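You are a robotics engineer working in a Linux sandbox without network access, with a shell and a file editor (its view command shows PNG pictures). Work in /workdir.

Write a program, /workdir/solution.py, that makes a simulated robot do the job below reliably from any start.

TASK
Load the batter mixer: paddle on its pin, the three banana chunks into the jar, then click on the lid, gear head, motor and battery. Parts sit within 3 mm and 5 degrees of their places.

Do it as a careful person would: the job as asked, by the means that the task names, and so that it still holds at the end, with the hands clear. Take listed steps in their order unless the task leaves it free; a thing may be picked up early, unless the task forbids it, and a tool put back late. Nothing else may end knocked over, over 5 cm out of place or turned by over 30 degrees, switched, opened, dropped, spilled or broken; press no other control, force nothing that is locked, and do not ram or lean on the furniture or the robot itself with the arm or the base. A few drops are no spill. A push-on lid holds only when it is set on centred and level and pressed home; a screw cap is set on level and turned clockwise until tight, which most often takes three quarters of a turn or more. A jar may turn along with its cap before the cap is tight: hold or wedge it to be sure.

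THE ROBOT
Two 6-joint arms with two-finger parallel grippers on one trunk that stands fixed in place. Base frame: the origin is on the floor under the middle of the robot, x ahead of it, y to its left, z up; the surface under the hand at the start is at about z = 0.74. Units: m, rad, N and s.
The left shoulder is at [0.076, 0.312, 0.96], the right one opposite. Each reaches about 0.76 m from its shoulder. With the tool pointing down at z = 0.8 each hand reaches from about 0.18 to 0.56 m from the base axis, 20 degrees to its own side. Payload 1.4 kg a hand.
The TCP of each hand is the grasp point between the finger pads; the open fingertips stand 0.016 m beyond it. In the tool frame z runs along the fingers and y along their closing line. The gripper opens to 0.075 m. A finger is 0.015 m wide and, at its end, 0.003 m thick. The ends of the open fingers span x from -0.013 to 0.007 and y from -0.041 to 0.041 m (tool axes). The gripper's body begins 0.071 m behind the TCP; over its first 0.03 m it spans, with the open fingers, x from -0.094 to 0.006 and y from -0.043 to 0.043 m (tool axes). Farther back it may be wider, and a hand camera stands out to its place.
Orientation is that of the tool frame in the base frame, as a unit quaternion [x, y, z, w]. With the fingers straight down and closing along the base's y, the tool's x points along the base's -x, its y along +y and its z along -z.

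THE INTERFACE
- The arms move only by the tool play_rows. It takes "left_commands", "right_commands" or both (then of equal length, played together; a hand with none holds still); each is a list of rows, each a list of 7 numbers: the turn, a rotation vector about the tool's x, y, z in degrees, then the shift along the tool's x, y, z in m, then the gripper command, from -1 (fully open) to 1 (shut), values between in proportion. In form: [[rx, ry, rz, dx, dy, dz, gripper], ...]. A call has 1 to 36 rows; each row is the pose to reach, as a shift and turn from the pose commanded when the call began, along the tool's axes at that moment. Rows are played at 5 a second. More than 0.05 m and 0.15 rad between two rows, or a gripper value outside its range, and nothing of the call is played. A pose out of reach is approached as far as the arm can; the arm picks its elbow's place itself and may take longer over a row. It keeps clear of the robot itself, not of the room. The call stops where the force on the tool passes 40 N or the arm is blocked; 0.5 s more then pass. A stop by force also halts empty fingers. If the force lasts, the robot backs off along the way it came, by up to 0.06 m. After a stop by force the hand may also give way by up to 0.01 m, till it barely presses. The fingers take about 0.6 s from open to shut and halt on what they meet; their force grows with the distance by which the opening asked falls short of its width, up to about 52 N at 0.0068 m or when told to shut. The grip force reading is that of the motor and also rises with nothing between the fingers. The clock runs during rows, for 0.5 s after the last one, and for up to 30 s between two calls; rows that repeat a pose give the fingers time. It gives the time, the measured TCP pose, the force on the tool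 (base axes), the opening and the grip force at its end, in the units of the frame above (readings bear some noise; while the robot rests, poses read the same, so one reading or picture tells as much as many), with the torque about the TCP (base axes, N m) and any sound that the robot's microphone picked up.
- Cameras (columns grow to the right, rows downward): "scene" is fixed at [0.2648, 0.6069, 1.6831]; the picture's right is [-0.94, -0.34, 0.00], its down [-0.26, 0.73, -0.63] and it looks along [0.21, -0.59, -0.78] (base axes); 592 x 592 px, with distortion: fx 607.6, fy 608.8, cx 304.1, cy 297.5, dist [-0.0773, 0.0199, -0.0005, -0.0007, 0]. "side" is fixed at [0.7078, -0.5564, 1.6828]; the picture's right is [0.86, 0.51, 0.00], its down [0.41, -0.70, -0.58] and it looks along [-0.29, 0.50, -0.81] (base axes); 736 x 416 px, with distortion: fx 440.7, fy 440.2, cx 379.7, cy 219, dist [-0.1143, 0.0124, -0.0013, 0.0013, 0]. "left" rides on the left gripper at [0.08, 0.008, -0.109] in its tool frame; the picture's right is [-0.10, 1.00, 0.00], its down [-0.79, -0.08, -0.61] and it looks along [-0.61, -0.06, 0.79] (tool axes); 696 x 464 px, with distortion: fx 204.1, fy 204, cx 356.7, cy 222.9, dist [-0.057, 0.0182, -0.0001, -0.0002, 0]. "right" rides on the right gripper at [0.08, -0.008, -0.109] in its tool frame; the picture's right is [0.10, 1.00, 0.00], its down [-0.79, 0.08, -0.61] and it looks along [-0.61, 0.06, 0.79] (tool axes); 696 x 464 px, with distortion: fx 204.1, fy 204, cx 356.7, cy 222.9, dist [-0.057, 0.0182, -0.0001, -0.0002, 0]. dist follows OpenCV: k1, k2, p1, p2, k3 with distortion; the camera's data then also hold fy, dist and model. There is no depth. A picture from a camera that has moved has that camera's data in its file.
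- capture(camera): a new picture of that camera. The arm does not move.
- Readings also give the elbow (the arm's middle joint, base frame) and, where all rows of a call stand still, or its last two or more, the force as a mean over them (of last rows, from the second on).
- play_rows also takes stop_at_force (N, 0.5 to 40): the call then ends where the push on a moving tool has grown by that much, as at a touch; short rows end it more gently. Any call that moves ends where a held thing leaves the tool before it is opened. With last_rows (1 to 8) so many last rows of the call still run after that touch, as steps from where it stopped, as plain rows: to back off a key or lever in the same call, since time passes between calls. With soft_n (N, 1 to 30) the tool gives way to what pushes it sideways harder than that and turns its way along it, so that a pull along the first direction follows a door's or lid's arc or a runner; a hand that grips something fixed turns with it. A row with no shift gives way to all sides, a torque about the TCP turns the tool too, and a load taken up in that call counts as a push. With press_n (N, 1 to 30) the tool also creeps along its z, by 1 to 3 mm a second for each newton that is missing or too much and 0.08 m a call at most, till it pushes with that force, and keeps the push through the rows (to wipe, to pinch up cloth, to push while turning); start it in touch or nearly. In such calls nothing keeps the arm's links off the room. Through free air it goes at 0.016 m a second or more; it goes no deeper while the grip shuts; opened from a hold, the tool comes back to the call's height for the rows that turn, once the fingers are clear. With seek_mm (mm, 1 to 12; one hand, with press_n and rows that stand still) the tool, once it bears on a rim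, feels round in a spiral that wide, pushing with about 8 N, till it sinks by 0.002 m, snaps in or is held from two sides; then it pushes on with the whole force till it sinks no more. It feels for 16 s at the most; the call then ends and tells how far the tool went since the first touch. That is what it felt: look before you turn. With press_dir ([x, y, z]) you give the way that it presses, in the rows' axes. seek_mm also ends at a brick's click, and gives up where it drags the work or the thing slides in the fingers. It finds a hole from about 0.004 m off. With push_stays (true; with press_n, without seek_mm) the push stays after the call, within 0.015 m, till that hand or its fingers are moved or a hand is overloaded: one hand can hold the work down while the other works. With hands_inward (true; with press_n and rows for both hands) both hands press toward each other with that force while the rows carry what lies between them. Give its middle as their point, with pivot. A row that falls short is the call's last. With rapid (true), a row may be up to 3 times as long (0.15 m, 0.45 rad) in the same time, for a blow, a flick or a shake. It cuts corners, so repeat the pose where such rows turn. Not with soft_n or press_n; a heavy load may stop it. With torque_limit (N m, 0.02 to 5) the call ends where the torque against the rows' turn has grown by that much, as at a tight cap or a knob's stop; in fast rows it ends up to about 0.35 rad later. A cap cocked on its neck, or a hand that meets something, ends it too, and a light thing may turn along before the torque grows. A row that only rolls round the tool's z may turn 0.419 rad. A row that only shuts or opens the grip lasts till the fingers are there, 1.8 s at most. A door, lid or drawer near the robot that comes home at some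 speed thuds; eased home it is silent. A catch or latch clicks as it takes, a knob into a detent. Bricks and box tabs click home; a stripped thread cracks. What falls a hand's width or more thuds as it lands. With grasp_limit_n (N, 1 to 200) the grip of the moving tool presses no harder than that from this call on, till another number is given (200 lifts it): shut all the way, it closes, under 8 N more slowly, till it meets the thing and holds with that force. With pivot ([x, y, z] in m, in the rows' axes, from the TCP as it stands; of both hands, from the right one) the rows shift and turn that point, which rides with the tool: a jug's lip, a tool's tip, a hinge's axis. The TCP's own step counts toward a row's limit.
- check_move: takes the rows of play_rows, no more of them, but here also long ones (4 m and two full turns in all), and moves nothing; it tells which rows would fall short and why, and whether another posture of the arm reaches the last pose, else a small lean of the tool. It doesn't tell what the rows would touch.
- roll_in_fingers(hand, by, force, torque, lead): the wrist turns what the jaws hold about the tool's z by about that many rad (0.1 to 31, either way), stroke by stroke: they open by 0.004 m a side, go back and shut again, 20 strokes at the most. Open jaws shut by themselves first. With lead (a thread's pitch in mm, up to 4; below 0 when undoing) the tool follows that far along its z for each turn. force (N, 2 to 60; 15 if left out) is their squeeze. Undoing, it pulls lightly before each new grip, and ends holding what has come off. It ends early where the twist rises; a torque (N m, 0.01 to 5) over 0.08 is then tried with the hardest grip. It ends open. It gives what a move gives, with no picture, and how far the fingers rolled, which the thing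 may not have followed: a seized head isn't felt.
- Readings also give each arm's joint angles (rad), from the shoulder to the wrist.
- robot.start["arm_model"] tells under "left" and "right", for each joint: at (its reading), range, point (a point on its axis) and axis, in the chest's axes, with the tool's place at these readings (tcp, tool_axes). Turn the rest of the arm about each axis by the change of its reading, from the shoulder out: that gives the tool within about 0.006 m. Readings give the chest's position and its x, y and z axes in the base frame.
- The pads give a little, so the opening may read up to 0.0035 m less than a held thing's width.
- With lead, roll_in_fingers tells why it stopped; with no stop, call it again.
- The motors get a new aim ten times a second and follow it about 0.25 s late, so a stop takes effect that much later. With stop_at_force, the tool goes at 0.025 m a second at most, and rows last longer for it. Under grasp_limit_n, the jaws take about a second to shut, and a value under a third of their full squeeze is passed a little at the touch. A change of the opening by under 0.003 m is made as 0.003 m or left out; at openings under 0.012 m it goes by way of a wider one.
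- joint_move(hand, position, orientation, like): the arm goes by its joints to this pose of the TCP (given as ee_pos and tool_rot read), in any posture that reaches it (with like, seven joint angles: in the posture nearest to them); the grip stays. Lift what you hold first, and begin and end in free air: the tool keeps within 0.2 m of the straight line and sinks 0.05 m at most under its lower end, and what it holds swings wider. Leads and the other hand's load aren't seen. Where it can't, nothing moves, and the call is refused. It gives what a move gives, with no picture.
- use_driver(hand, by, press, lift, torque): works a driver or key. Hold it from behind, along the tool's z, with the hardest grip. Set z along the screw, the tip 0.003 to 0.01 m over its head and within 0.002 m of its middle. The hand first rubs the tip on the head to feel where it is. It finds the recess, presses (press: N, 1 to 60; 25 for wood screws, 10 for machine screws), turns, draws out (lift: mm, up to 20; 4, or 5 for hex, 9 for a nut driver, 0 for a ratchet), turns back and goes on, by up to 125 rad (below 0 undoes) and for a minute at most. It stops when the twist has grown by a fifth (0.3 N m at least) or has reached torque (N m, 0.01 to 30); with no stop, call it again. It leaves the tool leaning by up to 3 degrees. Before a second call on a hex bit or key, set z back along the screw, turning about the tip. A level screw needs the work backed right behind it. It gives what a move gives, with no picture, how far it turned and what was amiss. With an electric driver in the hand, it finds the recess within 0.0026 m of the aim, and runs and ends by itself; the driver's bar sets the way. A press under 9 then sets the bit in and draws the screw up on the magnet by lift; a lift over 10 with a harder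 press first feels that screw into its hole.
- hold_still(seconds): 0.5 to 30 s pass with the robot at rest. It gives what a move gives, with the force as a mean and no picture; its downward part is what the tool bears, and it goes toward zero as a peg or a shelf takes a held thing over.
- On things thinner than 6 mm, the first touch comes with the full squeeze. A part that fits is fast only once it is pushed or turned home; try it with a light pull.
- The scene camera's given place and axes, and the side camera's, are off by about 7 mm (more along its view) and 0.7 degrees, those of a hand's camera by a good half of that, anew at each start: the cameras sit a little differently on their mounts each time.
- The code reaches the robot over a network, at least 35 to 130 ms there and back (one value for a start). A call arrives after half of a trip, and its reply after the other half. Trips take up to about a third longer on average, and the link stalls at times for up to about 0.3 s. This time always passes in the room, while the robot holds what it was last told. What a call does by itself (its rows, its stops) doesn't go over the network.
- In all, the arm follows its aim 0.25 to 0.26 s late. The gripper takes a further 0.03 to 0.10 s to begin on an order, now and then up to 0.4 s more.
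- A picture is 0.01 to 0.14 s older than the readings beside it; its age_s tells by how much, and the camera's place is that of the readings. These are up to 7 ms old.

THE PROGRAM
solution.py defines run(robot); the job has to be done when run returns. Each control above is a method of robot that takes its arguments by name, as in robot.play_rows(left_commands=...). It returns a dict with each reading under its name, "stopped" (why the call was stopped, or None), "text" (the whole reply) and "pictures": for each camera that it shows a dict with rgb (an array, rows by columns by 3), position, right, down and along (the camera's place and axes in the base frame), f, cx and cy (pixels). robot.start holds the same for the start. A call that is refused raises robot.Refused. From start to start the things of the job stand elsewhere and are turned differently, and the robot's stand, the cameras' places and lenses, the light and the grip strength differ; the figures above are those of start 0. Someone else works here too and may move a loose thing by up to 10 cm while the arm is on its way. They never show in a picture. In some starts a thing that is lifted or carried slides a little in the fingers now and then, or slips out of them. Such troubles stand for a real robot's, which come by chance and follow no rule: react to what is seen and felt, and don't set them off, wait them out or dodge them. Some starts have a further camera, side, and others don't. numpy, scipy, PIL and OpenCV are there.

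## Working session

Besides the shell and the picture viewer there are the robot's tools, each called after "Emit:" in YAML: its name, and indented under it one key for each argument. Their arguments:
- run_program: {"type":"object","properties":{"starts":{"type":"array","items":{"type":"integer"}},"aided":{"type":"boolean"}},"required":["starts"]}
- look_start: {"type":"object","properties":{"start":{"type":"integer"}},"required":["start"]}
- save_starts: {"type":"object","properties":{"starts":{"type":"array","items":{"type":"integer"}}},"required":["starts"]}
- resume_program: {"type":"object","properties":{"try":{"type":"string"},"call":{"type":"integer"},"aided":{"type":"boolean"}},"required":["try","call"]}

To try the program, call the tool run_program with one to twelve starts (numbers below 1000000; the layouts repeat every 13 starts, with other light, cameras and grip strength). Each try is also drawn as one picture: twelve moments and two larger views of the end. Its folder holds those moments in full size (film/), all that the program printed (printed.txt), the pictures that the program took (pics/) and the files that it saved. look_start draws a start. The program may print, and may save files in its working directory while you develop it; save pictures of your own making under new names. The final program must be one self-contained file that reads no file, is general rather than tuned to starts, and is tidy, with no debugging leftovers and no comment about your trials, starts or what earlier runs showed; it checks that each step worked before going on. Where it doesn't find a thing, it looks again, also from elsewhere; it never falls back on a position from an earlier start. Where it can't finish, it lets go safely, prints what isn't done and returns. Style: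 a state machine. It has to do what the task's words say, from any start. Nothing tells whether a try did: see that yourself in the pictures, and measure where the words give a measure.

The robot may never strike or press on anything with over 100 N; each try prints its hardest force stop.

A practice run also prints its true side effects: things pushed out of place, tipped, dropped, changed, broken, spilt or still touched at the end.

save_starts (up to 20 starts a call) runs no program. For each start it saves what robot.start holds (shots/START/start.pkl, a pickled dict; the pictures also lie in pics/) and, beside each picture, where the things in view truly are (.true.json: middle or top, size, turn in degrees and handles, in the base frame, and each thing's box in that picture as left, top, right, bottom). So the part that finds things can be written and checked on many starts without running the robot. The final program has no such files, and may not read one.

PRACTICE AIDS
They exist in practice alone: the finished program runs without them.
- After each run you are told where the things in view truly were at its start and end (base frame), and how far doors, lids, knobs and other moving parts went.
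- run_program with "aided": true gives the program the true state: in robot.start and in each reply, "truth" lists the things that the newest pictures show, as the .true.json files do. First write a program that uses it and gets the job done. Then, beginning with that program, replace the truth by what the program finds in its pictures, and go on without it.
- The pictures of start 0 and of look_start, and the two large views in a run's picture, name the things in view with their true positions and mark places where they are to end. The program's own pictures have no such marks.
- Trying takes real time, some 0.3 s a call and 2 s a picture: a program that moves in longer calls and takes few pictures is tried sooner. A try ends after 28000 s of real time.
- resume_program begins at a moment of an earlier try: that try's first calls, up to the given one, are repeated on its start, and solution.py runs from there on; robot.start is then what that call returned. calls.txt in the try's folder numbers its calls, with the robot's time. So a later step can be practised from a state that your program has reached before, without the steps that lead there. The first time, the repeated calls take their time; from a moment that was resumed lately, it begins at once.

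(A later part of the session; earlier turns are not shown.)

```bash
cd /workdir/dev && cat > base.py <<'E'
import numpy as np
from scipy.spatial.transform import Rotation as Rot
import cv2
UP=np.array([0,0,1.0])
def unit(v):
    v=np.asarray(v,float); return v/np.linalg.norm(v)
def rotv(v): return Rot.from_rotvec(v).as_matrix()
def logr(R): return Rot.from_matrix(R).as_rotvec()
def pose(R,p):
    T=np.eye(4);T[:3,:3]=R;T[:3,3]=p;return T
def inv(T):
    return pose(T[:3,:3].T,-T[:3,:3].T@T[:3,3])
def rz(a): c,s=np.cos(a),np.sin(a); return np.array([[c,-s,0],[s,c,0],[0,0,1.]])
def ry(a): c,s=np.cos(a),np.sin(a); return np.array([[c,0,s],[0,1,0],[-s,0,c]])
def rx(a): c,s=np.cos(a),np.sin(a); return np.array([[1,0,0],[0,c,-s],[0,s,c]])
BASE={'left':np.array([0.06,0.3,0.96]),'right':np.array([0.06,-0.3,0.96])}
SGN={'left':-1.0,'right':1.0}
LO=np.array([-2.583,-1.536,0.035,-1.536,0.035,-2.059]);HI=np.array([3.019,2.059,3.054,1.536,3.107,2.059])
TOOL0=np.array([[0,0,1.],[0,1,0],[-1,0,0]])
def chain(h,q):
    s=SGN[h]
    R1=rz(s*q[0]);p1=BASE[h]+R1@[0.02,0,0]
    R2=R1@ry(q[1]);p2=p1+R2@[0,0,0.264]
    R3=R2@ry(q[2]-np.pi/2);p3=p2+R3@[0.245,0,0.06]
    R4=R3@ry(q[3]);p4=p3+R4@[0.074,0,0]
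    R5=R4@rz(-s*(q[4]-np.pi/2))
    R6=R5@rx(s*q[5])
    T=pose(R6@TOOL0,p4+R6@[0.1663,0,-0.044])
    pts=[BASE[h],p1,p2,p3,p4,p4]
    ax=[s*UP,R1[:,1],R1[:,1],R1[:,1],-s*R4[:,2],s*R5[:,0]]
    return T,pts,ax
def fk(h,q): return chain(h,q)[0]
def ik(h,T):
    s=SGN[h];R=T[:3,:3]
    w=T[:3,3]-0.044*R[:,0]-0.1663*R[:,2]-BASE[h]
    a=np.arctan2(w[1],w[0]);R1=rz(a)
    z=R1.T@R[:,2];w=R1.T@w
    yaw=np.arcsin(np.clip(z[1],-1,1));pitch=np.arctan2(-z[2],z[0])
    u=w[0]-0.02-0.074*np.cos(pitch);v=w[2]+0.074*np.sin(pitch)
    L1,L2=0.264,np.hypot(0.245,0.06);d=np.hypot(u,v)
    c=(d*d-L1*L1-L2*L2)/(2*L1*L2)
    if abs(c)>1: return None
    e=np.arccos(c)
    q2=np.arctan2(u,v)-np.arctan2(L2*np.sin(e),L1+L2*np.cos(e))
    q3=e+np.arctan2(0.06,0.245)
    q4=pitch-(q2+q3-np.pi/2)
    q4=(q4+np.pi)%(2*np.pi)-np.pi
    R5=R1@ry(pitch)@rz(yaw)
    M=R5.T@R@TOOL0.T
    return np.array([s*a,q2,q3,q4,np.pi/2-s*yaw,s*np.arctan2(M[2,1],M[1,1])])
def ok(q,m=0.03): return q is not None and (q>LO+m).all() and (q<HI-m).all()
def tool_rot(heading,tilt,roll=0):
    """tool pointing down, pitched forward by tilt along heading, rolled about own z"""
    return rz(heading)@ry(-tilt)@np.diag([-1.,1,-1])@rz(roll)
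def read_T(r,h): return pose(Rot.from_quat(r[h+'_tool_rot']).as_matrix(),r[h+'_ee_pos'])
def read_q(r,h): return np.array(r[h+'_joint angles'])[[0,1,3,4,5,6]]
def cam_T(p):
    R=np.c_[p['right'],p['down'],p['along']];u,_,v=np.linalg.svd(R);return pose(u@v,p['position'])
def Kd(p): return np.array([[p['f'],0,p['cx']],[0,p.get('fy',p['f']),p['cy']],[0,0,1.]]),np.array(p.get('dist',np.zeros(5)),float)
def proj_c(p,X):
    X=np.asarray(X,float);x=X[...,0]/X[...,2];y=X[...,1]/X[...,2]
    k1,k2,p1,p2,k3=p['dist'];r2=x*x+y*y;f=1+r2*(k1+r2*(k2+r2*k3))
    return np.stack([p['f']*(x*f+2*p1*x*y+p2*(r2+2*x*x))+p['cx'],p['fy']*(y*f+p1*(r2+2*y*y)+2*p2*x*y)+p['cy']],-1)
def proj(p,X,T=None):
    T=cam_T(p) if T is None else T
    return proj_c(p,(np.asarray(X)-T[:3,3])@T[:3,:3])
def rays_c(p,uv):
    K,d=Kd(p);uv=np.asarray(uv,float).reshape(-1,1,2)
    x=cv2.undistortPointsIter(uv,K,d,None,None,(3,30,1e-8)).reshape(-1,2)
    return np.c_[x,np.ones(len(x))]
E
python3 - <<'E'
import sys;sys.path.insert(0,'/workdir/dev')
from base import *
import pickle
np.set_printoptions(precision=4,suppress=True,linewidth=150)
for i in [0,4,8]:
  s=pickle.load(open(f'/workdir/shots/{i}/start.pkl','rb'))
  for h in ['left','right']:
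    q=read_q(s,h);T=read_T(s,h)
    print(fk(h,q)[:3,3]-T[:3,3],logr(fk(h,q)[:3,:3].T@T[:3,:3]),ik(h,T)-q)
    print((inv(T)@cam_T(s['pictures'][h]))[:3].ravel())
# reach: max radial distance vs tilt and z
for z in [0.77,0.8,0.86,0.9,0.95,1.0,1.05]:
    out=[]
    for t in [-45,-30,-15,0,15,30,37,45,60,75,90]:
        ds=[d for d in np.arange(0.1,0.85,0.005) if ok(ik('right',pose(tool_rot(0,np.radians(t)),[0.06+d,-0.3,z])))]
        out.append(f'{t}:{min(ds):.2f}-{max(ds):.3f}' if ds else f'{t}:--')
    print(z,*out)
import json
for i in range(13):
    t=json.load(open(f'/workdir/shots/{i}/pics/000_scene.true.json'))['things']
    o=[]
    for th in t:
        if th['name'] in('mixer jar','motor unit','gear head','battery pack','splash lid','mixing paddle'):
            c=np.array(th['centre'][:2]);o.append(f"{th['name'][:5]} L{np.linalg.norm(c-BASE['left'][:2]):.2f} R{np.linalg.norm(c-BASE['right'][:2]):.2f}")
    print(i,' | '.join(o))
E
```

```text
[ 0.0004  0.0001 -0.    ] [-0.0011  0.0016 -0.001 ] [ 0.0003 -0.0008  0.0011  0.0005  0.0018  0.0012]
[-0.0976 -0.7858 -0.6108  0.0808  0.9952 -0.0781 -0.0586  0.0069 -0.0017 -0.6136  0.7896 -0.1101]
[-0.     -0.0001 -0.0001] [ 0.0007 -0.0005  0.    ] [ 0.0007  0.0003 -0.0007  0.0004  0.0009  0.0007]
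[ 0.0984 -0.786  -0.6104  0.0807  0.9951  0.0764  0.062  -0.0067 -0.0021 -0.6135  0.7897 -0.1091]
[ 0.     -0.0002  0.0003] [-0.0014  0.0021  0.    ] [-0.0003  0.002  -0.0008  0.0014  0.0002 -0.0004]
[-0.0992 -0.7863 -0.6098  0.081   0.9951 -0.0782 -0.0611  0.0077  0.0004 -0.6129  0.7902 -0.1101]
[-0.0001  0.0004 -0.    ] [ 0.0015  0.0003 -0.0011] [-0.0006  0.0007 -0.0009  0.0012  0.0012 -0.0017]
[ 0.0944 -0.7865 -0.6103  0.0801  0.9955  0.0746  0.0579 -0.0063 -0.     -0.613   0.7901 -0.1093]
[ 0.0005 -0.     -0.0002] [-0.0008  0.0011 -0.001 ] [-0.0002 -0.001   0.0004  0.0014  0.0012  0.0008]
[-0.0971 -0.7869 -0.6094  0.0803  0.9953 -0.0768 -0.0594  0.0088 -0.0001 -0.6123  0.7906 -0.11  ]
[ 0.0002 -0.0003  0.    ] [ 0.0005  0.0005 -0.    ] [ 0.0007 -0.0014  0.0017 -0.0004  0.0007  0.0007]
[ 0.097  -0.7872 -0.609   0.0792  0.9953  0.0764  0.0598 -0.0081 -0.0005 -0.6119  0.7909 -0.1094]
0.77 -45:0.10-0.270 -30:0.10-0.345 -15:0.10-0.425 0:0.10-0.485 15:0.12-0.550 30:0.19-0.615 37:0.22-0.640 45:0.26-0.670 60:0.31-0.720 75:0.46-0.745 90:0.59-0.755
0.8 -45:0.10-0.255 -30:0.10-0.335 -15:0.10-0.415 0:0.10-0.485 15:0.10-0.545 30:0.17-0.610 37:0.21-0.640 45:0.25-0.670 60:0.30-0.720 75:0.43-0.750 90:0.57-0.760
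0.86 -45:0.10-0.215 -30:0.10-0.295 -15:0.10-0.385 0:0.10-0.470 15:0.10-0.535 30:0.10-0.600 37:0.10-0.630 45:0.14-0.665 60:0.28-0.715 75:0.34-0.755 90:0.53-0.770
0.9 -45:0.10-0.165 -30:0.10-0.255 -15:0.10-0.355 0:0.10-0.450 15:0.10-0.520 30:0.10-0.585 37:0.10-0.620 45:0.12-0.655 60:0.19-0.710 75:0.33-0.755 90:0.48-0.775
0.95 -45:-- -30:0.10-0.125 -15:0.10-0.290 0:0.10-0.410 15:0.10-0.495 30:0.10-0.565 37:0.10-0.600 45:0.10-0.635 60:0.16-0.700 75:0.22-0.745 90:0.35-0.775
1.0 -45:-- -30:-- -15:-- 0:0.11-0.340 15:0.10-0.460 30:0.10-0.540 37:0.10-0.575 45:0.10-0.615 60:0.13-0.680 75:0.20-0.735 90:0.30-0.765
1.05 -45:-- -30:-- -15:-- 0:-- 15:0.14-0.400 30:0.10-0.505 37:0.10-0.540 45:0.10-0.585 60:0.13-0.655 75:0.16-0.715 90:0.23-0.755
0 mixer L0.57 R0.61 | mixin L0.48 R0.69 | splas L0.73 R0.45 | gear  L0.82 R0.45 | motor L0.74 R0.65 | batte L0.61 R0.48
1 mixer L0.56 R0.57 | mixin L0.45 R0.65 | splas L0.72 R0.40 | gear  L0.85 R0.45 | motor L0.72 R0.54 | batte L0.85 R0.54
2 mixer L0.64 R0.55 | mixin L0.45 R0.64 | splas L0.81 R0.53 | gear  L0.69 R0.39 | motor L0.55 R0.65 | batte L0.90 R0.53
3 mixer L0.48 R0.61 | mixin L0.43 R0.73 | splas L0.63 R0.42 | gear  L0.69 R0.55 | motor L0.60 R0.53 | batte L0.83 R0.52
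4 mixer L0.59 R0.58 | mixin L0.44 R0.66 | splas L0.61 R0.41 | gear  L0.79 R0.39 | motor L0.74 R0.58 | batte L0.87 R0.55
5 mixer L0.53 R0.56 | mixin L0.44 R0.66 | splas L0.74 R0.47 | gear  L0.84 R0.41 | motor L0.70 R0.58 | batte L0.85 R0.52
6 mixer L0.53 R0.59 | mixin L0.48 R0.73 | splas L0.71 R0.52 | gear  L0.78 R0.44 | motor L0.66 R0.70 | batte L0.83 R0.51
7 mixer L0.54 R0.60 | mixin L0.42 R0.70 | splas L0.67 R0.42 | gear  L0.78 R0.44 | motor L0.65 R0.57 | batte L0.73 R0.57
8 mixer L0.62 R0.47 | mixin L0.47 R0.59 | splas L0.79 R0.41 | gear  L0.93 R0.45 | motor L0.69 R0.60 | batte L0.90 R0.58
9 mixer L0.56 R0.52 | mixin L0.45 R0.62 | splas L0.75 R0.39 | gear  L0.91 R0.56 | motor L0.64 R0.46 | batte L0.79 R0.51
10 mixer L0.55 R0.61 | mixin L0.48 R0.69 | splas L0.75 R0.45 | gear  L0.89 R0.59 | motor L0.66 R0.49 | batte L0.90 R0.50
11 mixer L0.67 R0.55 | mixin L0.46 R0.60 | splas L0.72 R0.41 | gear  L0.86 R0.53 | motor L0.76 R0.52 | batte L0.81 R0.42
12 mixer L0.52 R0.62 | mixin L0.43 R0.70 | splas L0.67 R0.37 | gear  L0.73 R0.51 | motor L0.68 R0.56 | batte L0.82 R0.48
```

```bash
cd /workdir/dev && cat > xp.py <<'E'
import pickle,time
LOG=[]
class Bot:
    def __init__(s,robot):
        s.r=robot;s.last=robot.start;s.cmd={h:read_T(robot.start,h) for h in BASE};s.g={h:-1.0 for h in BASE}
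    def note(s,kind,r,**kw):
        s.last={**s.last,**r};LOG.append(dict(kind=kind,r=r,cmd={h:s.cmd[h].copy() for h in BASE},**kw));return r
    def rows(s,h,Ts,g=None,**kw):
        if g is not None: s.g[h]=g
        for i in range(0,len(Ts),36):
            C=s.cmd[h];rows=[]
            for T in Ts[i:i+36]:
                D=inv(C)@T;rows.append([*np.degrees(logr(D[:3,:3])).tolist(),*D[:3,3].tolist(),s.g[h]])
            r=s.r.play_rows(**{h+'_commands':rows},**kw);s.cmd[h]=Ts[i:i+36][-1].copy();s.note('rows',r,h=h)
            if r['stopped']: print('STOPPED',r['stopped']);break
        return r
    def go(s,h,T,g=None,step=0.03,ang=0.12,hold=0,**kw):
        C=s.cmd[h];w=logr(C[:3,:3].T@T[:3,:3]);d=T[:3,3]-C[:3,3]
        n=int(max(1,np.ceil(np.linalg.norm(d)/step),np.ceil(np.linalg.norm(w)/ang)))
        Ts=[pose(C[:3,:3]@rotv(w*k/n),C[:3,3]+d*k/n) for k in range(1,n+1)]+[T]*hold
        return s.rows(h,Ts,g,**kw)
    def jm(s,h,T):
        r=s.r.joint_move(hand=h,position=T[:3,3].tolist(),orientation=Rot.from_matrix(T[:3,:3]).as_quat().tolist());s.cmd[h]=T.copy();return s.note('jm',r,h=h)
    def cap(s,c,tag=''):
        return s.note('cap',s.r.capture(camera=c),cam=c,tag=tag)
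    def err(s,h):
        T=read_T(s.last,h);C=s.cmd[h];q=ik(h,C)
        return np.round((T[:3,3]-C[:3,3])*1000,1),np.round(np.degrees(logr(T[:3,:3]@C[:3,:3].T)),2),None if q is None else np.round(np.degrees(read_q(s.last,h)-q),2)
    def save(s): pickle.dump(LOG,open('log.pkl','wb'))
def truth(r,name):
    return [t for t in r['truth'] if t['name']==name]
def az(h,p): return np.arctan2(p[1]-BASE[h][1],p[0]-BASE[h][0])
E
cat > e1.py <<'E'
def run(robot):
    import os
    print(os.getcwd(),os.listdir('.'),os.path.exists('/workdir/dev/base.py'))
    print([m for m in dir(robot) if not m.startswith('__')])
    np.set_printoptions(precision=4,suppress=True,linewidth=150)
    b=Bot(robot);h='right'
    print(type(robot.start['truth']),robot.start['truth'][:2] if isinstance(robot.start['truth'],list) else robot.start['truth'])
    T=pose(tool_rot(0,0.3),[0.38,-0.3,0.95])
    r=b.jm(h,T);print(r['text']);print(b.err(h))
    r=b.go(h,pose(tool_rot(0,0.3),[0.42,-0.3,0.90]));print(r['text'],r.keys(),r['pictures'].keys());print(b.err(h))
    r=robot.check_move(right_commands=[[0,0,0,0,0,0.01,-1],[0,0,0,-0.5,0,0.01,-1]]);print(r)
    r=b.cap('right');print(r['text'],r.keys())
    r=robot.hold_still(seconds=1.0);print(r['text']);b.note('hold',r);print(b.err(h))
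    for ax in range(3):
      for d in [0.001]*6+[-0.001]*10+[0.004]:
        T=b.cmd[h].copy();T[ax,3]+=d;t0=time.time()
        r=b.go(h,T);print(ax,d,np.array(r['right_ee_pos']),*b.err(h),r['right_force'],round(time.time()-t0,2),r['time'])
    b.save()
E
cat base.py xp.py e1.py > ../solution.py
```

```text
(no output)
```

Emit:
run_program:
  starts: [0]
  aided: true

```text
start 0: the program ran to its end; ended at 43 s after 56 calls; force stops 0; side effects: none; picture: runs/003_start0/film.png
truly, at the start (base frame, m): mixer jar middle [0.564, 0.035, 0.804], turned 48.0 degrees; mixing paddle middle [0.529, 0.207, 0.8], turned -15.0 degrees; banana chunk middle [0.528, 0.363, 0.772], turned -90.0 degrees; banana chunk middle [0.524, 0.304, 0.772], turned -40.0 degrees; banana chunk middle [0.578, 0.33, 0.772], turned 10.0 degrees; splash lid middle [0.508, -0.277, 0.771], turned -90.0 degrees; gear head middle [0.497, -0.394, 0.776], turned -120.0 degrees; motor unit middle [0.679, -0.1, 0.777], turned 9.0 degrees; battery pack middle [0.504, -0.121, 0.772], turned -42.0 degrees; mixer board middle [0.561, 0.007, 0.762], turned -90.0 degrees; banana saucer middle [0.544, 0.332, 0.76], turned -90.0 degrees
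truly, at the end (base frame, m): mixer jar middle [0.564, 0.035, 0.804], turned 48.0 degrees; mixing paddle middle [0.529, 0.207, 0.8], turned -15.0 degrees; banana chunk middle [0.528, 0.363, 0.772], turned -90.0 degrees; banana chunk middle [0.524, 0.304, 0.772], turned -40.0 degrees; banana chunk middle [0.578, 0.33, 0.772], turned 10.0 degrees; splash lid middle [0.508, -0.277, 0.771], turned -90.0 degrees; gear head middle [0.497, -0.394, 0.776], turned -120.0 degrees; motor unit middle [0.679, -0.1, 0.777], turned 9.0 degrees; battery pack middle [0.504, -0.121, 0.772], turned -42.0 degrees; mixer board middle [0.561, 0.007, 0.762], turned -90.0 degrees; banana saucer middle [0.544, 0.332, 0.76], turned -90.0 degrees
.37  0.32  0.62] [-0.2, 0.9, -0.8] 0.54 28.9
1 0.004 [ 0.4162 -0.3001  0.8984] [-3.8 -0.1 -1.6] [-0.11  0.75 -0.02] [ 0.   -0.04  0.32  0.37  0.13  0.  ] [-0.7, -0.1, -0.5] 0.59 29.6
2 0.001 [ 0.4162 -0.2998  0.8985] [-3.8  0.2 -2.5] [-0.11  0.75 -0.02] [0.11 0.02 0.48 0.15 0.13 0.  ] [0.3, -0.5, -0.4] 0.52 30.4
2 0.001 [ 0.4163 -0.2992  0.8982] [-3.7  0.8 -3.8] [-0.13  0.75  0.1 ] [ 0.11  0.08  0.64 -0.06  0.13  0.11] [-1.8, -0.7, -1.1] 0.68 31.4
2 0.001 [ 0.4164 -0.2992  0.8983] [-3.6  0.8 -4.7] [-0.13  0.75  0.1 ] [ 0.11  0.14  0.8  -0.17  0.13  0.11] [-1.7, -0.9, -1.3] 0.57 32.1
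2 0.001 [ 0.4163 -0.3     0.8985] [-3.7  0.  -5.5] [-0.11  0.75 -0.02] [ 0.    0.2   0.96 -0.39  0.13  0.  ] [-1.4, 0.6, -1.8] 0.79 32.9
2 0.001 [ 0.4164 -0.2998  0.8986] [-3.6  0.2 -6.4] [-0.11  0.75 -0.02] [ 0.11  0.26  1.12 -0.61  0.13  0.  ] [-2.0, -0.3, -2.2] 0.53 33.6
2 0.001 [ 0.4164 -0.2997  0.8988] [-3.6  0.3 -7.2] [-0.13  0.75  0.1 ] [ 0.11  0.32  1.22 -0.83  0.13  0.  ] [-2.9, 0.0, -2.6] 0.54 34.4
2 -0.001 [ 0.4165 -0.3001  0.8988] [-3.5 -0.1 -6.2] [-0.11  0.75 -0.02] [ 0.    0.26  1.06 -0.61  0.13  0.  ] [-2.4, 1.1, -2.8] 0.57 35.2
2 -0.001 [ 0.4166 -0.2998  0.8988] [-3.4  0.2 -5.2] [-0.11  0.75 -0.02] [ 0.11  0.2   0.9  -0.39  0.13  0.  ] [-2.8, -0.3, -0.6] 0.57 35.9
2 -0.001 [ 0.4167 -0.2997  0.8989] [-3.3  0.3 -4.1] [-0.11  0.64 -0.02] [ 0.11  0.14  0.74 -0.17  0.13  0.  ] [-1.6, 0.3, -1.8] 0.56 36.7
2 -0.001 [ 0.4167 -0.2996  0.8989] [-3.3  0.4 -3.1] [-0.13  0.64  0.1 ] [0.11 0.08 0.58 0.05 0.13 0.  ] [-0.5, 0.1, -0.6] 0.57 37.4
2 -0.001 [ 0.4168 -0.2996  0.8988] [-3.2  0.4 -2.2] [-0.13  0.64  0.1 ] [0.11 0.02 0.42 0.15 0.13 0.  ] [-0.6, -0.7, -0.2] 0.77 38.2
2 -0.001 [ 0.4168 -0.2997  0.8989] [-3.2  0.3 -1.1] [-0.11  0.64 -0.02] [ 0.11 -0.04  0.26  0.37  0.13  0.  ] [0.9, -0.2, 0.4] 0.56 38.9
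2 -0.001 [ 0.4168 -0.2998  0.8988] [-3.2  0.2 -0.2] [-0.11  0.64 -0.02] [ 0.11 -0.1   0.11  0.59  0.13  0.  ] [1.0, 0.0, 0.7] 0.58 39.7
2 -0.001 [ 0.417  -0.2997  0.8987] [-3.   0.3  0.7] [-0.11  0.64 -0.02] [ 0.11 -0.17 -0.05  0.81  0.13  0.  ] [0.0, 0.7, 0.7] 0.56 40.4
2 -0.001 [ 0.4178 -0.2993  0.8988] [-2.2  0.7  1.8] [-0.13  0.51  0.1 ] [ 0.11 -0.23 -0.2   0.86  0.13  0.  ] [-0.3, 0.6, 0.6] 0.56 41.2
2 -0.001 [ 0.4189 -0.2999  0.899 ] [-1.1  0.1  3. ] [-0.11  0.05 -0.02] [ 0.   -0.3  -0.3   0.73  0.13  0.  ] [1.6, 0.6, 1.1] 0.68 42.2
2 0.004 [ 0.4189 -0.3     0.8991] [-1.1  0.  -0.9] [-0.11  0.05 -0.02] [ 0.   -0.04  0.26 -0.14  0.13  0.  ] [-0.3, 0.5, 0.7] 0.54 42.9
```

```bash
cd /workdir; ls -R runs | head -40; cut -c1-700 runs/003_start0/printed.txt | head -150; head -5 runs/003_start0/calls.txt
```

```text
runs:
003_start0

runs/003_start0:
calls.txt
film
film.png
log.pkl
pics
printed.txt
solution.py

runs/003_start0/film:
00_0s.png
01_5s.png
02_11s.png
03_11s.png
04_16s.png
05_21s.png
06_27s.png
07_32s.png
08_37s.png
09_37s.png
10_43s.png
11_43s.png

runs/003_start0/pics:
000_left.json
000_left.png
000_right.json
000_right.png
000_scene.json
000_scene.png
000_side.json
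000_side.png
004_right.json
004_right.png
/workdir/runs/003_start0 ['.link', 'solution.py', 'printed.txt', 'pics'] True
['Refused', '_answer', '_n', 'start']
<class 'list'> [{'name': 'mixer jar', 'centre': [0.564, 0.035, 0.804], 'size': [0.116, 0.116, 0.1], 'yaw': 48.0, 'tilt': 0, 'foot_top_z': [0.754, 0.854]}, {'name': 'mixing paddle', 'centre': [0.529, 0.207, 0.8], 'size': [0.08, 0.016, 0.092], 'yaw': -15.0, 'tilt': 0, 'foot_top_z': [0.754, 0.846]}]
time: 1.2
left_ee_pos: [0.2491, 0.4757, 1.0217]
left_tool_rot: [-0.004, 1.0, 0.006, -0.002]
left_force: [-0.2, -0.6, 0.4]
left_moment: [-0.02, 0.0, -0.01]
left_grip_width: 0.0751
left_grip_force: 0.1
left_joint angles: [-0.641, 0.084, 0.0, 1.573, 1.48, 1.583, -0.632]
left_elbow: [0.094, 0.3249, 1.2232]
right_ee_pos: [0.3712, -0.2957, 0.9489]
right_tool_rot: [0.024, 0.992, 0.003, 0.12]
right_force: [4.0, 0.1, 1.6]
right_moment: [0.03, 0.08, -0.05]
right_grip_width: 0.0751
right_grip_force: 0.0
right_joint angles: [0.007, 0.099, 0.0, 1.833, 0.97, 1.573, 0.056]
right_elbow: [0.1059, -0.2999, 1.2231]
chest position: [0.0001, -0.0, 0.9599]
chest axes: [[1.0, -0.0001, 0.0], [0.0001, 1.0, 0.0], [0.0, 0.0, 1.0]]
(array([-8.8,  4.3, -1.1]), array([ 0.75,  3.39, -2.67]), array([ 0.4 ,  1.19, -1.22,  3.5 ,  0.13,  3.21]))
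time: 2.3
left_ee_pos: [0.249, 0.4759, 1.0217]
left_tool_rot: [-0.005, 1.0, 0.006, -0.002]
left_force: [-0.4, 0.4, 0.1]
left_moment: [-0.01, 0.01, -0.02]
left_grip_width: 0.0751
left_grip_force: 0.0
left_joint angles: [-0.641, 0.084, 0.0, 1.573, 1.48, 1.583, -0.632]
left_elbow: [0.094, 0.3249, 1.2232]
right_ee_pos: [0.4122, -0.2989, 0.9041]
right_tool_rot: [0.003, 0.99, 0.0, 0.143]
right_force: [-1.2, -0.2, 0.5]
right_moment: [-0.01, 0.12, -0.02]
right_grip_width: 0.0751
right_grip_force: 0.0
right_joint angles: [0.003, 0.244, 0.0, 1.843, 0.768, 1.573, 0.007]
right_elbow: [0.1438, -0.3001, 1.216]
right joints allow a turn about the tool's z of: [2.094, -2.094]
chest position: [0.0001, -0.0, 0.9599]
chest axes: [[1.0, 0.0, 0.0], [0.0, 1.0, 0.0], [0.0, 0.0, 1.0]] dict_keys(['stopped', 'text', 'time', 'left_ee_pos', 'left_tool_rot', 'left_force', 'left_moment', 'left_grip_width', 'left_grip_force', 'left_joint angles', 'left_elbow', 'right_ee_pos', 'right_tool_rot', 'right_force', 'right_moment', 'right_grip_width', 'right_grip_force', 'right_joint angles', 'right_elbow', "right joints allow a turn about the tool's z of", 'chest position', 'chest axes', 'truth', 'pictures']) dict_keys([])
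(array([-7.8,  1.1,  4.1]), array([ 0.05,  0.75, -0.34]), array([ 0.17, -1.24,  0.43,  1.58,  0.13,  0.4 ]))
{'stopped': None, 'text': "right hand would fall short: row 2 (row 2: the arm can't take that pose from this posture; short by 0.337 m and 0.0 rad; no clear posture reaches the last pose from here)", 'right hand would fall short': "row 2 (row 2: the arm can't take that pose from this posture; short by 0.337 m and 0.0 rad; no clear posture reaches the last pose from here)", 'truth': [{'name': 'mixer jar', 'centre': [0.564, 0.035, 0.804], 'size': [0.116, 0.116, 0.1], 'yaw': 48.0, 'tilt': 0, 'foot_top_z': [0.754, 0.854]}, {'name': 'mixing paddle', 'centre': [0.529, 0.207, 0.8], 'size': [0.08, 0.016, 0.092], 'yaw': -15.0, 'tilt': 0, 'foot_top_z': [0.754, 0.846]}, {'name': 'banana chunk', 'centre
taken dict_keys(['stopped', 'text', 'taken', 'truth', 'pictures'])
time: 4.0
left_ee_pos: [0.249, 0.4759, 1.0217]
left_tool_rot: [-0.005, 1.0, 0.006, -0.002]
left_force: [0.5, 0.2, -0.4]
left_mean force: [0.16, -0.13, 0.23]
left_moment: [-0.04, 0.0, 0.02]
left_grip_width: 0.0751
left_grip_force: 0.0
left_joint angles: [-0.641, 0.084, 0.0, 1.573, 1.48, 1.583, -0.632]
left_elbow: [0.094, 0.3249, 1.2232]
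right_ee_pos: [0.4152, -0.299, 0.9042]
right_tool_rot: [0.003, 0.989, 0.0, 0.149]
right_force: [-2.9, 0.2, 0.9]
right_mean force: [-2.52, 0.15, 0.63]
right_moment: [0.02, 0.08, -0.08]
right_grip_width: 0.0751
right_grip_force: 0.1
right_joint angles: [0.003, 0.246, 0.0, 1.843, 0.754, 1.573, 0.007]
right_elbow: [0.1438, -0.3001, 1.216]
chest position: [0.0001, -0.0, 0.9599]
chest axes: [[1.0, 0.0, 0.0], [0.0, 1.0, 0.0], [0.0, 0.0, 1.0]]
(array([-4.8,  1. ,  4.2]), array([ 0.05,  0.05, -0.34]), array([ 0.17, -1.13,  0.43,  0.77,  0.13,  0.4 ]))
0 0.001 [ 0.4154 -0.2989  0.9037] [-5.6  1.1  3.7] [ 0.05  0.17 -0.34] [ 0.17 -1.22  0.7   0.71  0.13  0.4 ] [-3.1, 0.1, 0.9] 0.56 4.7
0 0.001 [ 0.4149 -0.2987  0.901 ] [-7.1  1.3  1. ] [ 0.03  0.64 -0.23] [ 0.17 -0.92  0.97  0.65  0.13  0.4 ] [-5.1, -0.2, -0.5] 0.57 5.5
0 0.001 [ 0.4149 -0.2988  0.9004] [-8.1  1.2  0.4] [ 0.05  0.75 -0.34] [ 0.17 -1.07  1.24  0.59  0.13  0.4 ] [-5.4, -0.4, -0.6] 0.79 6.2
0 0.001 [ 0.4156 -0.2986  0.9002] [-8.4  1.4  0.2] [ 0.03  0.75 -0.23] [ 0.17 -1.16  1.34  0.53  0.13  0.4 ] [-5.6, 1.0, -0.4] 0.54 7.0
0 0.001 [ 0.4167 -0.2992  0.9001] [-8.3  0.8  0.1] [ 0.05  0.75 -0.34] [ 0.11 -1.14  1.38  0.47  0.13  0.4 ] [-6.0, 0.8, -1.2] 0.54 7.8
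0 0.001 [ 0.4177 -0.2988  0.9001] [-8.3  1.2  0.1] [ 0.05  0.64 -0.34] [ 0.17 -1.29  1.48  0.4   0.13  0.4 ] [-6.8, 0.3, -1.1] 0.56 8.5
0 -0.001 [ 0.4178 -0.299   0.9003] [-7.2  1.   0.3] [ 0.05  0.64 -0.34] [ 0.11 -1.08  1.21  0.47  0.13  0.4 ] [-5.4, -0.9, -0.4] 0.54 9.3
0 -0.001 [ 0.4179 -0.2992  0.9004] [-6.1  0.8  0.4] [ 0.05  0.64 -0.34] [ 0.11 -0.87  0.94  0.53  0.13  0.4 ] [-2.6, 0.2, -0.9] 0.56 10.0
0 -0.001 [ 0.4179 -0.2993  0.9004] [-5.1  0.7  0.4] [ 0.05  0.64 -0.34] [ 0.11 -0.66  0.67  0.59  0.13  0.4 ] [-3.9, 1.3, -0.5] 0.55 10.8
0 -0.001 [ 0.418  -0.2992  0.9005] [-4.   0.8  0.5] [ 0.05  0.64 -0.34] [ 0.11 -0.46  0.4   0.65  0.13  0.4 ] [-2.9, 0.2, -0.7] 0.82 11.5
0 -0.001 [ 0.418  -0.2993  0.9006] [-3.   0.7  0.6] [ 0.05  0.64 -0.34] [ 0.11 -0.25  0.13  0.71  0.13  0.4 ] [-2.2, 0.0, 0.3] 0.58 12.3
0 -0.001 [ 0.418  -0.2998  0.9005] [-2.   0.2  0.5] [ 0.05  0.64 -0.34] [ 0.11 -0.04 -0.14  0.77  0.13  0.4 ] [0.9, 0.0, 0.2] 0.6 13.0
0 -0.001 [ 0.4182 -0.2996  0.9005] [-0.8  0.4  0.5] [ 0.05  0.51 -0.34] [ 0.11  0.17 -0.41  0.72  0.13  0.4 ] [2.2, 0.2, 1.1] 0.61 13.8
0 -0.001 [ 0.4184 -0.2997  0.9006] [0.4 0.3 0.6] [ 0.05  0.51 -0.34] [ 0.11  0.38 -0.67  0.78  0.13  0.4 ] [4.4, -0.2, 1.1] 0.59 14.5
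0 -0.001 [ 0.4182 -0.2999  0.9003] [1.2 0.1 0.3] [ 0.05  0.51 -0.34] [ 0.    0.58 -0.94  0.72  0.13  0.4 ] [4.2, 1.4, 2.1] 0.56 15.3
0 -0.001 [ 0.4158 -0.3     0.8985] [-0.2  0.  -1.5] [ 0.05  0.86 -0.34] [ 0.11  0.79 -0.74  0.72  0.13  0.4 ] [4.6, 0.3, 0.9] 0.58 16.0
0 0.004 [ 0.4157 -0.2999  0.8981] [-4.3  0.1 -1.9] [ 0.05  0.86 -0.34] [ 0.11 -0.04  0.43  0.49  0.13  0.4 ] [0.4, 0.3, -0.3] 0.77 16.8
1 0.001 [ 0.4157 -0.2999  0.8981] [-4.3 -0.9 -1.9] [ 0.05  0.86 -0.34] [-0.05 -0.04  0.44  0.49  0.08  0.25] [-0.8, 0.2, 0.6] 0.53 17.6
1 0.001 [ 0.416  -0.2989  0.898 ] [-4.  -0.9 -2. ] [ 0.03  0.86 -0.23] [-0.15 -0.04  0.44  0.49  0.03  0.09] [-0.7, -0.5, 0.1] 0.53 18.3
1 0.001 [ 0.416  -0.2979  0.898 ] [-4.  -0.9 -2. ] [ 0.02  0.75 -0.11] [-0.2  -0.04  0.44  0.49 -0.02 -0.06] [-0.8, -0.6, -0.6] 0.52 19.1
1 0.001 [ 0.416  -0.2976  0.8981] [-4.  -1.6 -1.9] [ 0.02  0.75 -0.11] [-0.25 -0.05  0.44  0.49 -0.07 -0.22] [0.2, 0.0, 0.5] 0.55 19.8
1 0.001 [ 0.416  -0.2974  0.8981] [-4.  -2.4 -1.9] [ 0.02  0.75 -0.11] [-0.41 -0.05  0.45  0.48 -0.11 -0.26] [-1.4, -2.1, -0.8] 0.55 20.6
1 0.001 [ 0.4162 -0.297   0.8982] [-3.8 -3.  -1.8] [0.   0.75 0.  ] [-0.46 -0.05  0.45  0.48 -0.16 -0.41] [0.0, -1.5, -0.2] 0.52 21.3
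1 -0.001 [ 0.4162 -0.297   0.8982] [-3.8 -2.  -1.8] [0.   0.75 0.  ] [-0.3  -0.05  0.45  0.48 -0.11 -0.26] [0.0, -0.3, -0.3] 0.8 22.1
1 -0.001 [ 0.4162 -0.297   0.8982] [-3.8 -1.  -1.8] [0.   0.75 0.  ] [-0.13 -0.05  0.44  0.37 -0.07 -0.1 ] [-1.4, -0.5, 1.0] 0.56 22.8
1 -0.001 [ 0.4163 -0.2972  0.8982] [-3.7 -0.2 -1.8] [0.   0.75 0.  ] [ 0.03 -0.04  0.44  0.37 -0.02  0.05] [0.0, -0.1, 1.1] 0.58 23.6
1 -0.001 [ 0.4161 -0.2978  0.898 ] [-3.9  0.2 -2. ] [ 0.02  0.75 -0.11] [-0.04 -0.04  0.44  0.37  0.03  0.09] [-0.3, -0.5, 0.3] 0.57 24.3
1 -0.001 [ 0.4161 -0.2982  0.898 ] [-3.9  0.8 -2. ] [ 0.03  0.75 -0.23] [ 0.12 -0.04  0.44  0.37  0.08  0.25] [0.7, 0.1, 0.3] 0.55 25.1
1 -0.001 [ 0.416  -0.2988  0.898 ] [-4.   1.2 -2. ] [ 0.03  0.75 -0.23] [ 0.17 -0.04  0.32  0.37  0.13  0.4 ] [-0.1, 1.0, -0.6] 0.53 25.9
1 -0.001 [ 0.4161 -0.2989  0.898 ] [-3.9  2.1 -2. ] [ 0.03  0.75 -0.23] [ 0.33 -0.04  0.32  0.37  0.17  0.56] [-0.7, 1.1, 0.1] 0.51 26.6
1 -0.001 [ 0.4161 -0.2991  0.898 ] [-3.9  2.9 -2. ] [ 0.03  0.75 -0.23] [ 0.44 -0.04  0.32  0.37  0.22  0.6 ] [-1.7, 0.5, -0.7] 0.8 27.4
1 -0.001 [ 0.4161 -0.3003  0.8985] [-3.9  2.7 -1.5] [-0.1   0.75 -0.13] [ 0.49 -0.04  0.32  0.37  0.27  0.58] [-0.6, 0.6, 0.2] 0.55 28.1
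1 -0.001 [ 0.4162 -0.3007  0.8985] [-3.8  3.3 -1.5] [-0.11  0.75 -0.02] [ 0.53 -0.05  0.33  0.37  0.32  0.62] [-0.2, 0.9, -0.8] 0.54 28.9
1 0.004 [ 0.4162 -0.3001  0.8984] [-3.8 -0.1 -1.6] [-0.11  0.75 -0.02] [ 0.   -0.04  0.32  0.37  0.13  0.  ] [-0.7, -0.1, -0.5] 0.59 29.6
2 0.001 [ 0.4162 -0.2998  0.8985] [-3.8  0.2 -2.5] [-0.11  0.75 -0.02] [0.11 0.02 0.48 0.15 0.13 0.  ] [0.3, -0.5, -0.4] 0.52 30.4
2 0.001 [ 0.4163 -0.2992  0.8982] [-3.7  0.8 -3.8] [-0.13  0.75  0.1 ] [ 0.11  0.08  0.64 -0.06  0.13  0.11] [-1.8, -0.7, -1.1] 0.68 31.4
2 0.001 [ 0.4164 -0.2992  0.8983] [-3.6  0.8 -4.7] [-0.13  0.75  0.1 ] [ 0.11  0.14  0.8  -0.17  0.13  0.11] [-1.7, -0.9, -1.3] 0.57 32.1
2 0.001 [ 0.4163 -0.3     0.8985] [-3.7  0.  -5.5] [-0.11  0.75 -0.02] [ 0.    0.2   0.96 -0.39  0.13  0.  ] [-1.4, 0.6, -1.8] 0.79 32.9
2 0.001 [ 0.4164 -0.2998  0.8986] [-3.6  0.2 -6.4] [-0.11  0.75 -0.02] [ 0.11  0.26  1.12 -0.61  0.13  0.  ] [-2.0, -0.3, -2.2] 0.53 33.6
2 0.001 [ 0.4164 -0.2997  0.8988] [-3.6  0.3 -7.2] [-0.13  0.75  0.1 ] [ 0.11  0.32  1.22 -0.83  0.13  0.  ] [-2.9, 0.0, -2.6] 0.54 34.4
2 -0.001 [ 0.4165 -0.3001  0.8988] [-3.5 -0.1 -6.2] [-0.11  0.75 -0.02] [ 0.    0.26  1.06 -0.61  0.13  0.  ] [-2.4, 1.1, -2.8] 0.57 35.2
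2 -0.001 [ 0.4166 -0.2998  0.8988] [-3.4  0.2 -5.2] [-0.11  0.75 -0.02] [ 0.11  0.2   0.9  -0.39  0.13  0.  ] [-2.8, -0.3, -0.6] 0.57 35.9
2 -0.001 [ 0.4167 -0.2997  0.8989] [-3.3  0.3 -4.1] [-0.11  0.64 -0.02] [ 0.11  0.14  0.74 -0.17  0.13  0.  ] [-1.6, 0.3, -1.8] 0.56 36.7
2 -0.001 [ 0.4167 -0.2996  0.8989] [-3.3  0.4 -3.1] [-0.13  0.64  0.1 ] [0.11 0.08 0.58 0.05 0.13 0.  ] [-0.5, 0.1, -0.6] 0.57 37.4
2 -0.001 [ 0.4168 -0.2996  0.8988] [-3.2  0.4 -2.2] [-0.13  0.64  0.1 ] [0.11 0.02 0.42 0.15 0.13 0.  ] [-0.6, -0.7, -0.2] 0.77 38.2
2 -0.001 [ 0.4168 -0.2997  0.8989] [-3.2  0.3 -1.1] [-0.11  0.64 -0.02] [ 0.11 -0.04  0.26  0.37  0.13  0.  ] [0.9, -0.2, 0.4] 0.56 38.9
2 -0.001 [ 0.4168 -0.2998  0.8988] [-3.2  0.2 -0.2] [-0.11  0.64 -0.02] [ 0.11 -0.1   0.11  0.59  0.13  0.  ] [1.0, 0.0, 0.7] 0.58 39.7
2 -0.001 [ 0.417  -0.2997  0.8987] [-3.   0.3  0.7] [-0.11  0.64 -0.02] [ 0.11 -0.17 -0.05  0.81  0.13  0.  ] [0.0, 0.7, 0.7] 0.56 40.4
2 -0.001 [ 0.4178 -0.2993  0.8988] [-2.2  0.7  1.8] [-0.13  0.51  0.1 ] [ 0.11 -0.23 -0.2   0.86  0.13  0.  ] [-0.3, 0.6, 0.6] 0.56 41.2
2 -0.001 [ 0.4189 -0.2999  0.899 ] [-1.1  0.1  3. ] [-0.11  0.05 -0.02] [ 0.   -0.3  -0.3   0.73  0.13  0.  ] [1.6, 0.6, 1.1] 0.68 42.2
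2 0.004 [ 0.4189 -0.3     0.8991] [-1.1  0.  -0.9] [-0.11  0.05 -0.02] [ 0.   -0.04  0.26 -0.14  0.13  0.  ] [-0.3, 0.5, 0.7] 0.54 42.9
1 1.2 s joint_move
2 2.3 s play_rows
3 2.4 s check_move
4 2.4 s capture
5 4.0 s hold_still
```

```bash
cd /workdir/dev && cat > e2.py <<'E'
def run(robot):
    np.set_printoptions(precision=4,suppress=True,linewidth=150)
    b=Bot(robot);D=np.radians
    tr={t['name']:t for t in robot.start['truth']}
    def view(h,p,tilt,tag,dh=0,roll=0,via=True):
        T=pose(tool_rot(az(h,p)+D(dh),D(tilt),D(roll)),p)
        if not ok(ik(h,T)): print('no',tag,ik(h,T));return
        b.go(h,T,hold=2);b.cap(h,tag);print(tag,len(LOG),*b.err(h))
    def up(h,z=0.93):
        T=b.cmd[h].copy();T[2,3]=max(z,T[2,3]);T[0,3]-=0.02;b.go(h,T)
    for h in BASE: b.jm(h,b.cmd[h])
    h='right'
    for name,top in [('gear head',0.798),('splash lid',0.788),('battery pack',0.79)]:
        c=np.array(tr[name]['centre']);u=unit(np.r_[c[:2]-BASE[h][:2],0])
        view(h,np.r_[c[:2],top+0.09],5,name+' high')
        view(h,np.r_[c[:2],top+0.03]+0.045*u*0.5,10,name+' top')
        view(h,np.r_[c[:2],top+0.03],15,name+' 15')
        view(h,np.r_[c[:2],top+0.025]+0.02*u,40,name+' 40')
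        up(h)
    c=np.array(tr['motor unit']['centre']);u=unit(np.r_[c[:2]-BASE[h][:2],0])
    view(h,np.r_[c[:2],0.86]-0.05*u,40,'motor');up(h,0.95)
    c=np.array(tr['mixer jar']['centre']);u=unit(np.r_[c[:2]-BASE[h][:2],0])
    view(h,np.r_[c[:2],0.95]-0.05*u,30,'jar r')
    view(h,np.r_[c[:2],0.90],40,'jar r2')
    up(h,0.97);b.go(h,pose(tool_rot(0,0),[0.3,-0.35,0.98]))
    h='left'
    view(h,np.array([0.42,0.3,0.95]),10,'l0')
    c=np.array(tr['banana saucer']['centre']);u=unit(np.r_[c[:2]-BASE[h][:2],0])
    view(h,np.r_[c[:2],0.85],10,'saucer');view(h,np.r_[c[:2],0.82],30,'saucer2');up(h)
    c=np.array(tr['mixing paddle']['centre']);u=unit(np.r_[c[:2]-BASE[h][:2],0])
    view(h,np.r_[c[:2],0.90],10,'paddle');view(h,np.r_[c[:2],0.85],30,'paddle2');view(h,np.r_[c[:2],0.83],40,'paddle3');up(h,0.95)
    c=np.array(tr['mixer jar']['centre']);u=unit(np.r_[c[:2]-BASE[h][:2],0])
    view(h,np.r_[c[:2],0.95],35,'jar l')
    view(h,np.r_[c[:2],0.90],28,'jar l2')
    view(h,np.r_[c[:2],0.885]+0.03*u,35,'jar l3')
    b.cap('right','other');b.cap('scene','other');b.cap('side','other')
    b.save()
E
cat base.py xp.py e2.py > ../solution.py
cat > show.py <<'E'
import sys,pickle,glob
from PIL import Image,ImageDraw
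import numpy as np
def load(run):
    return pickle.load(open(glob.glob(f'/workdir/runs/{int(run):03d}_*')[0]+'/log.pkl','rb'))
def caps(run): return [e for e in load(run) if e['kind']=='cap']
def sheet(ims,out='/tmp/s.png',cols=3,labels=None):
    ims=[Image.fromarray(i) if isinstance(i,np.ndarray) else i for i in ims]
    w=max(i.width for i in ims);h=max(i.height for i in ims);cols=min(cols,len(ims))
    W=Image.new('RGB',(w*cols,h*((len(ims)+cols-1)//cols)))
    for k,i in enumerate(ims):
        W.paste(i,((k%cols)*w,(k//cols)*h))
        if labels: ImageDraw.Draw(W).text(((k%cols)*w+4,(k//cols)*h+4),str(labels[k]),fill=(255,0,255))
    W.save(out)
if __name__=='__main__':
    c=caps(sys.argv[1]);idx=eval(sys.argv[2]);
    crop=eval(sys.argv[3]) if len(sys.argv)>3 else None;sc=float(sys.argv[4]) if len(sys.argv)>4 else 1
    cols=int(sys.argv[5]) if len(sys.argv)>5 else 3
    ims=[]
    for i in idx:
        im=Image.fromarray(c[i]['r']['pictures'][c[i]['cam']]['rgb'])
        if crop: im=im.crop(crop)
        ims.append(im.resize((int(im.width*sc),int(im.height*sc)),Image.BICUBIC))
    sheet(ims,cols=cols,labels=[f"{i} {c[i]['tag']}" for i in idx])
E
```

```text
(no output)
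```

Emit:
run_program:
  starts: [0]
  aided: true

```text
start 0: the program ran to its end; ended at 60 s after 61 calls; force stops 0; side effects: none; picture: runs/004_start0/film.png
truly, at the start (base frame, m): mixer jar middle [0.564, 0.035, 0.804], turned 48.0 degrees; mixing paddle middle [0.529, 0.207, 0.8], turned -15.0 degrees; banana chunk middle [0.528, 0.363, 0.772], turned -90.0 degrees; banana chunk middle [0.524, 0.304, 0.772], turned -40.0 degrees; banana chunk middle [0.578, 0.33, 0.772], turned 10.0 degrees; splash lid middle [0.508, -0.277, 0.771], turned -90.0 degrees; gear head middle [0.497, -0.394, 0.776], turned -120.0 degrees; motor unit middle [0.679, -0.1, 0.777], turned 9.0 degrees; battery pack middle [0.504, -0.121, 0.772], turned -42.0 degrees; mixer board middle [0.561, 0.007, 0.762], turned -90.0 degrees; banana saucer middle [0.544, 0.332, 0.76], turned -90.0 degrees
truly, at the end (base frame, m): mixer jar middle [0.564, 0.035, 0.804], turned 48.0 degrees; mixing paddle middle [0.529, 0.207, 0.8], turned -15.0 degrees; banana chunk middle [0.528, 0.363, 0.772], turned -90.0 degrees; banana chunk middle [0.524, 0.304, 0.772], turned -40.0 degrees; banana chunk middle [0.578, 0.33, 0.772], turned 10.0 degrees; splash lid middle [0.508, -0.277, 0.771], turned -90.0 degrees; gear head middle [0.497, -0.394, 0.776], turned -120.0 degrees; motor unit middle [0.679, -0.1, 0.777], turned 9.0 degrees; battery pack middle [0.504, -0.121, 0.772], turned -42.0 degrees; mixer board middle [0.561, 0.007, 0.762], turned -90.0 degrees; mixer leaflet middle [0.827, 0.028, 0.873], turned -90.0 degrees; banana saucer middle [0.544, 0.332, 0.76], turned -90.0 degrees
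gear head high 4 [0.  1.4 3.7] [-0.23 -0.86 -0.5 ] [ 0.16 -1.27  1.39 -1.    0.13  0.57]
gear head top 6 [ 2.5  1.  11.6] [-0.14 -0.72 -0.31] [ 0.16 -0.85 -1.1   1.32  0.13  0.52]
gear head 15 8 [-1.   1.6 -6.1] [ 0.39  1.32 -0.34] [ 0.16  1.51 -1.22  1.21  0.01  0.52]
gear head 40 10 [-2.5  2.5 -8.7] [ 0.85  1.76 -0.08] [ 0.16  1.37 -0.91  1.35 -0.22  0.4 ]
splash lid high 13 [-1.9 -3.1  3.7] [-0.19 -0.85 -0.66] [-0.36 -1.7   1.98 -1.09  0.3   0.29]
splash lid top 15 [ 1.2 -3.1 11.7] [-0.17 -1.03 -0.66] [-0.36 -1.73  0.4   0.24  0.18  0.29]
splash lid 15 17 [-3.8 -2.9 -6.8] [-0.34  1.55 -0.67] [-0.25  1.24 -0.56  0.94  0.3   0.29]
splash lid 40 19 [-3.7 -2.8 -9.4] [-0.    1.93 -0.73] [-0.25  1.43 -0.78  1.39  0.18  0.4 ]
battery pack high 22 [ 0.2 -1.2  2.2] [-0.26 -0.54 -0.5 ] [-0.07 -0.96  1.4  -0.8   0.41  0.4 ]
battery pack top 24 [-0.7 -1.3 -4.5] [-0.73  0.64 -0.61] [ 0.04  1.2  -1.26  0.98  0.53  0.52]
battery pack 15 26 [-1.9 -2.4 -6.9] [-0.99  1.49 -0.77] [-0.07  1.55 -1.51  1.51  0.53  0.57]
battery pack 40 28 [ -3.   -2.3 -11.1] [-0.8   1.46 -0.67] [ 0.04  1.5  -0.45  0.64  0.58  0.4 ]
motor 31 [-1.3  1.5  6.4] [ 0.18 -0.99 -0.14] [ 0.31 -1.49  1.66 -1.16  0.53  0.29]
jar r 34 [ 2.8 -2.2  8.1] [ 0.6  -0.91 -0.69] [-0.32 -0.88  0.06 -0.33  0.3   0.29]
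jar r2 36 [ 1.8 -2.8 17.5] [ 0.38 -0.8  -0.66] [-0.21 -1.08 -1.41  1.72  0.41  0.29]
l0 40 [-6.8 -0.2  0.1] [-0.43  0.82 -0.38] [-0.11 -0.8   1.11  0.42 -0.5  -0.4 ]
saucer 42 [ 0.6 -4.3  7.1] [-0.25 -0.69 -0.7 ] [ 0.4  -1.06  0.46 -0.1  -0.39 -0.29]
saucer2 44 [-4.1 -4.  -9.6] [-0.39  1.72 -0.78] [ 0.29  1.39 -0.45  1.01 -0.39 -0.29]
paddle 47 [ 2.7 -0.9  3.7] [-0.32 -0.82 -0.56] [-0.04 -0.08 -0.74 -0.04 -0.22 -0.52]
paddle2 49 [-1.9 -0.5 -9.6] [ 0.34  1.7  -0.5 ] [ 0.07  1.63 -0.79  0.88 -0.22 -0.4 ]
paddle3 51 [ -3.4  -0.1 -10.5] [ 0.28  1.83 -0.48] [-0.04  1.53 -0.72  1.11 -0.27 -0.29]
jar l 54 [1.4 2.5 7.8] [-0.56 -1.06  0.59] [-0.23 -1.45  1.41 -1.02  0.18  0.17]
jar l2 56 [0.4 2.2 3.4] [-0.13 -0.56  0.44] [-0.12 -1.39  2.16 -1.28  0.3   0.17]
jar l3 58 [ 2.6  1.4 17.1] [-0.5  -0.96  0.48] [-0.12 -0.72 -2.12  1.71  0.3   0.29]
```

```bash
cd /workdir/dev; python3 show.py 4 "[1,2,3,5,6,7,9,10,11]" "(130,20,580,400)" 1.3
```

```text
(no output)
```

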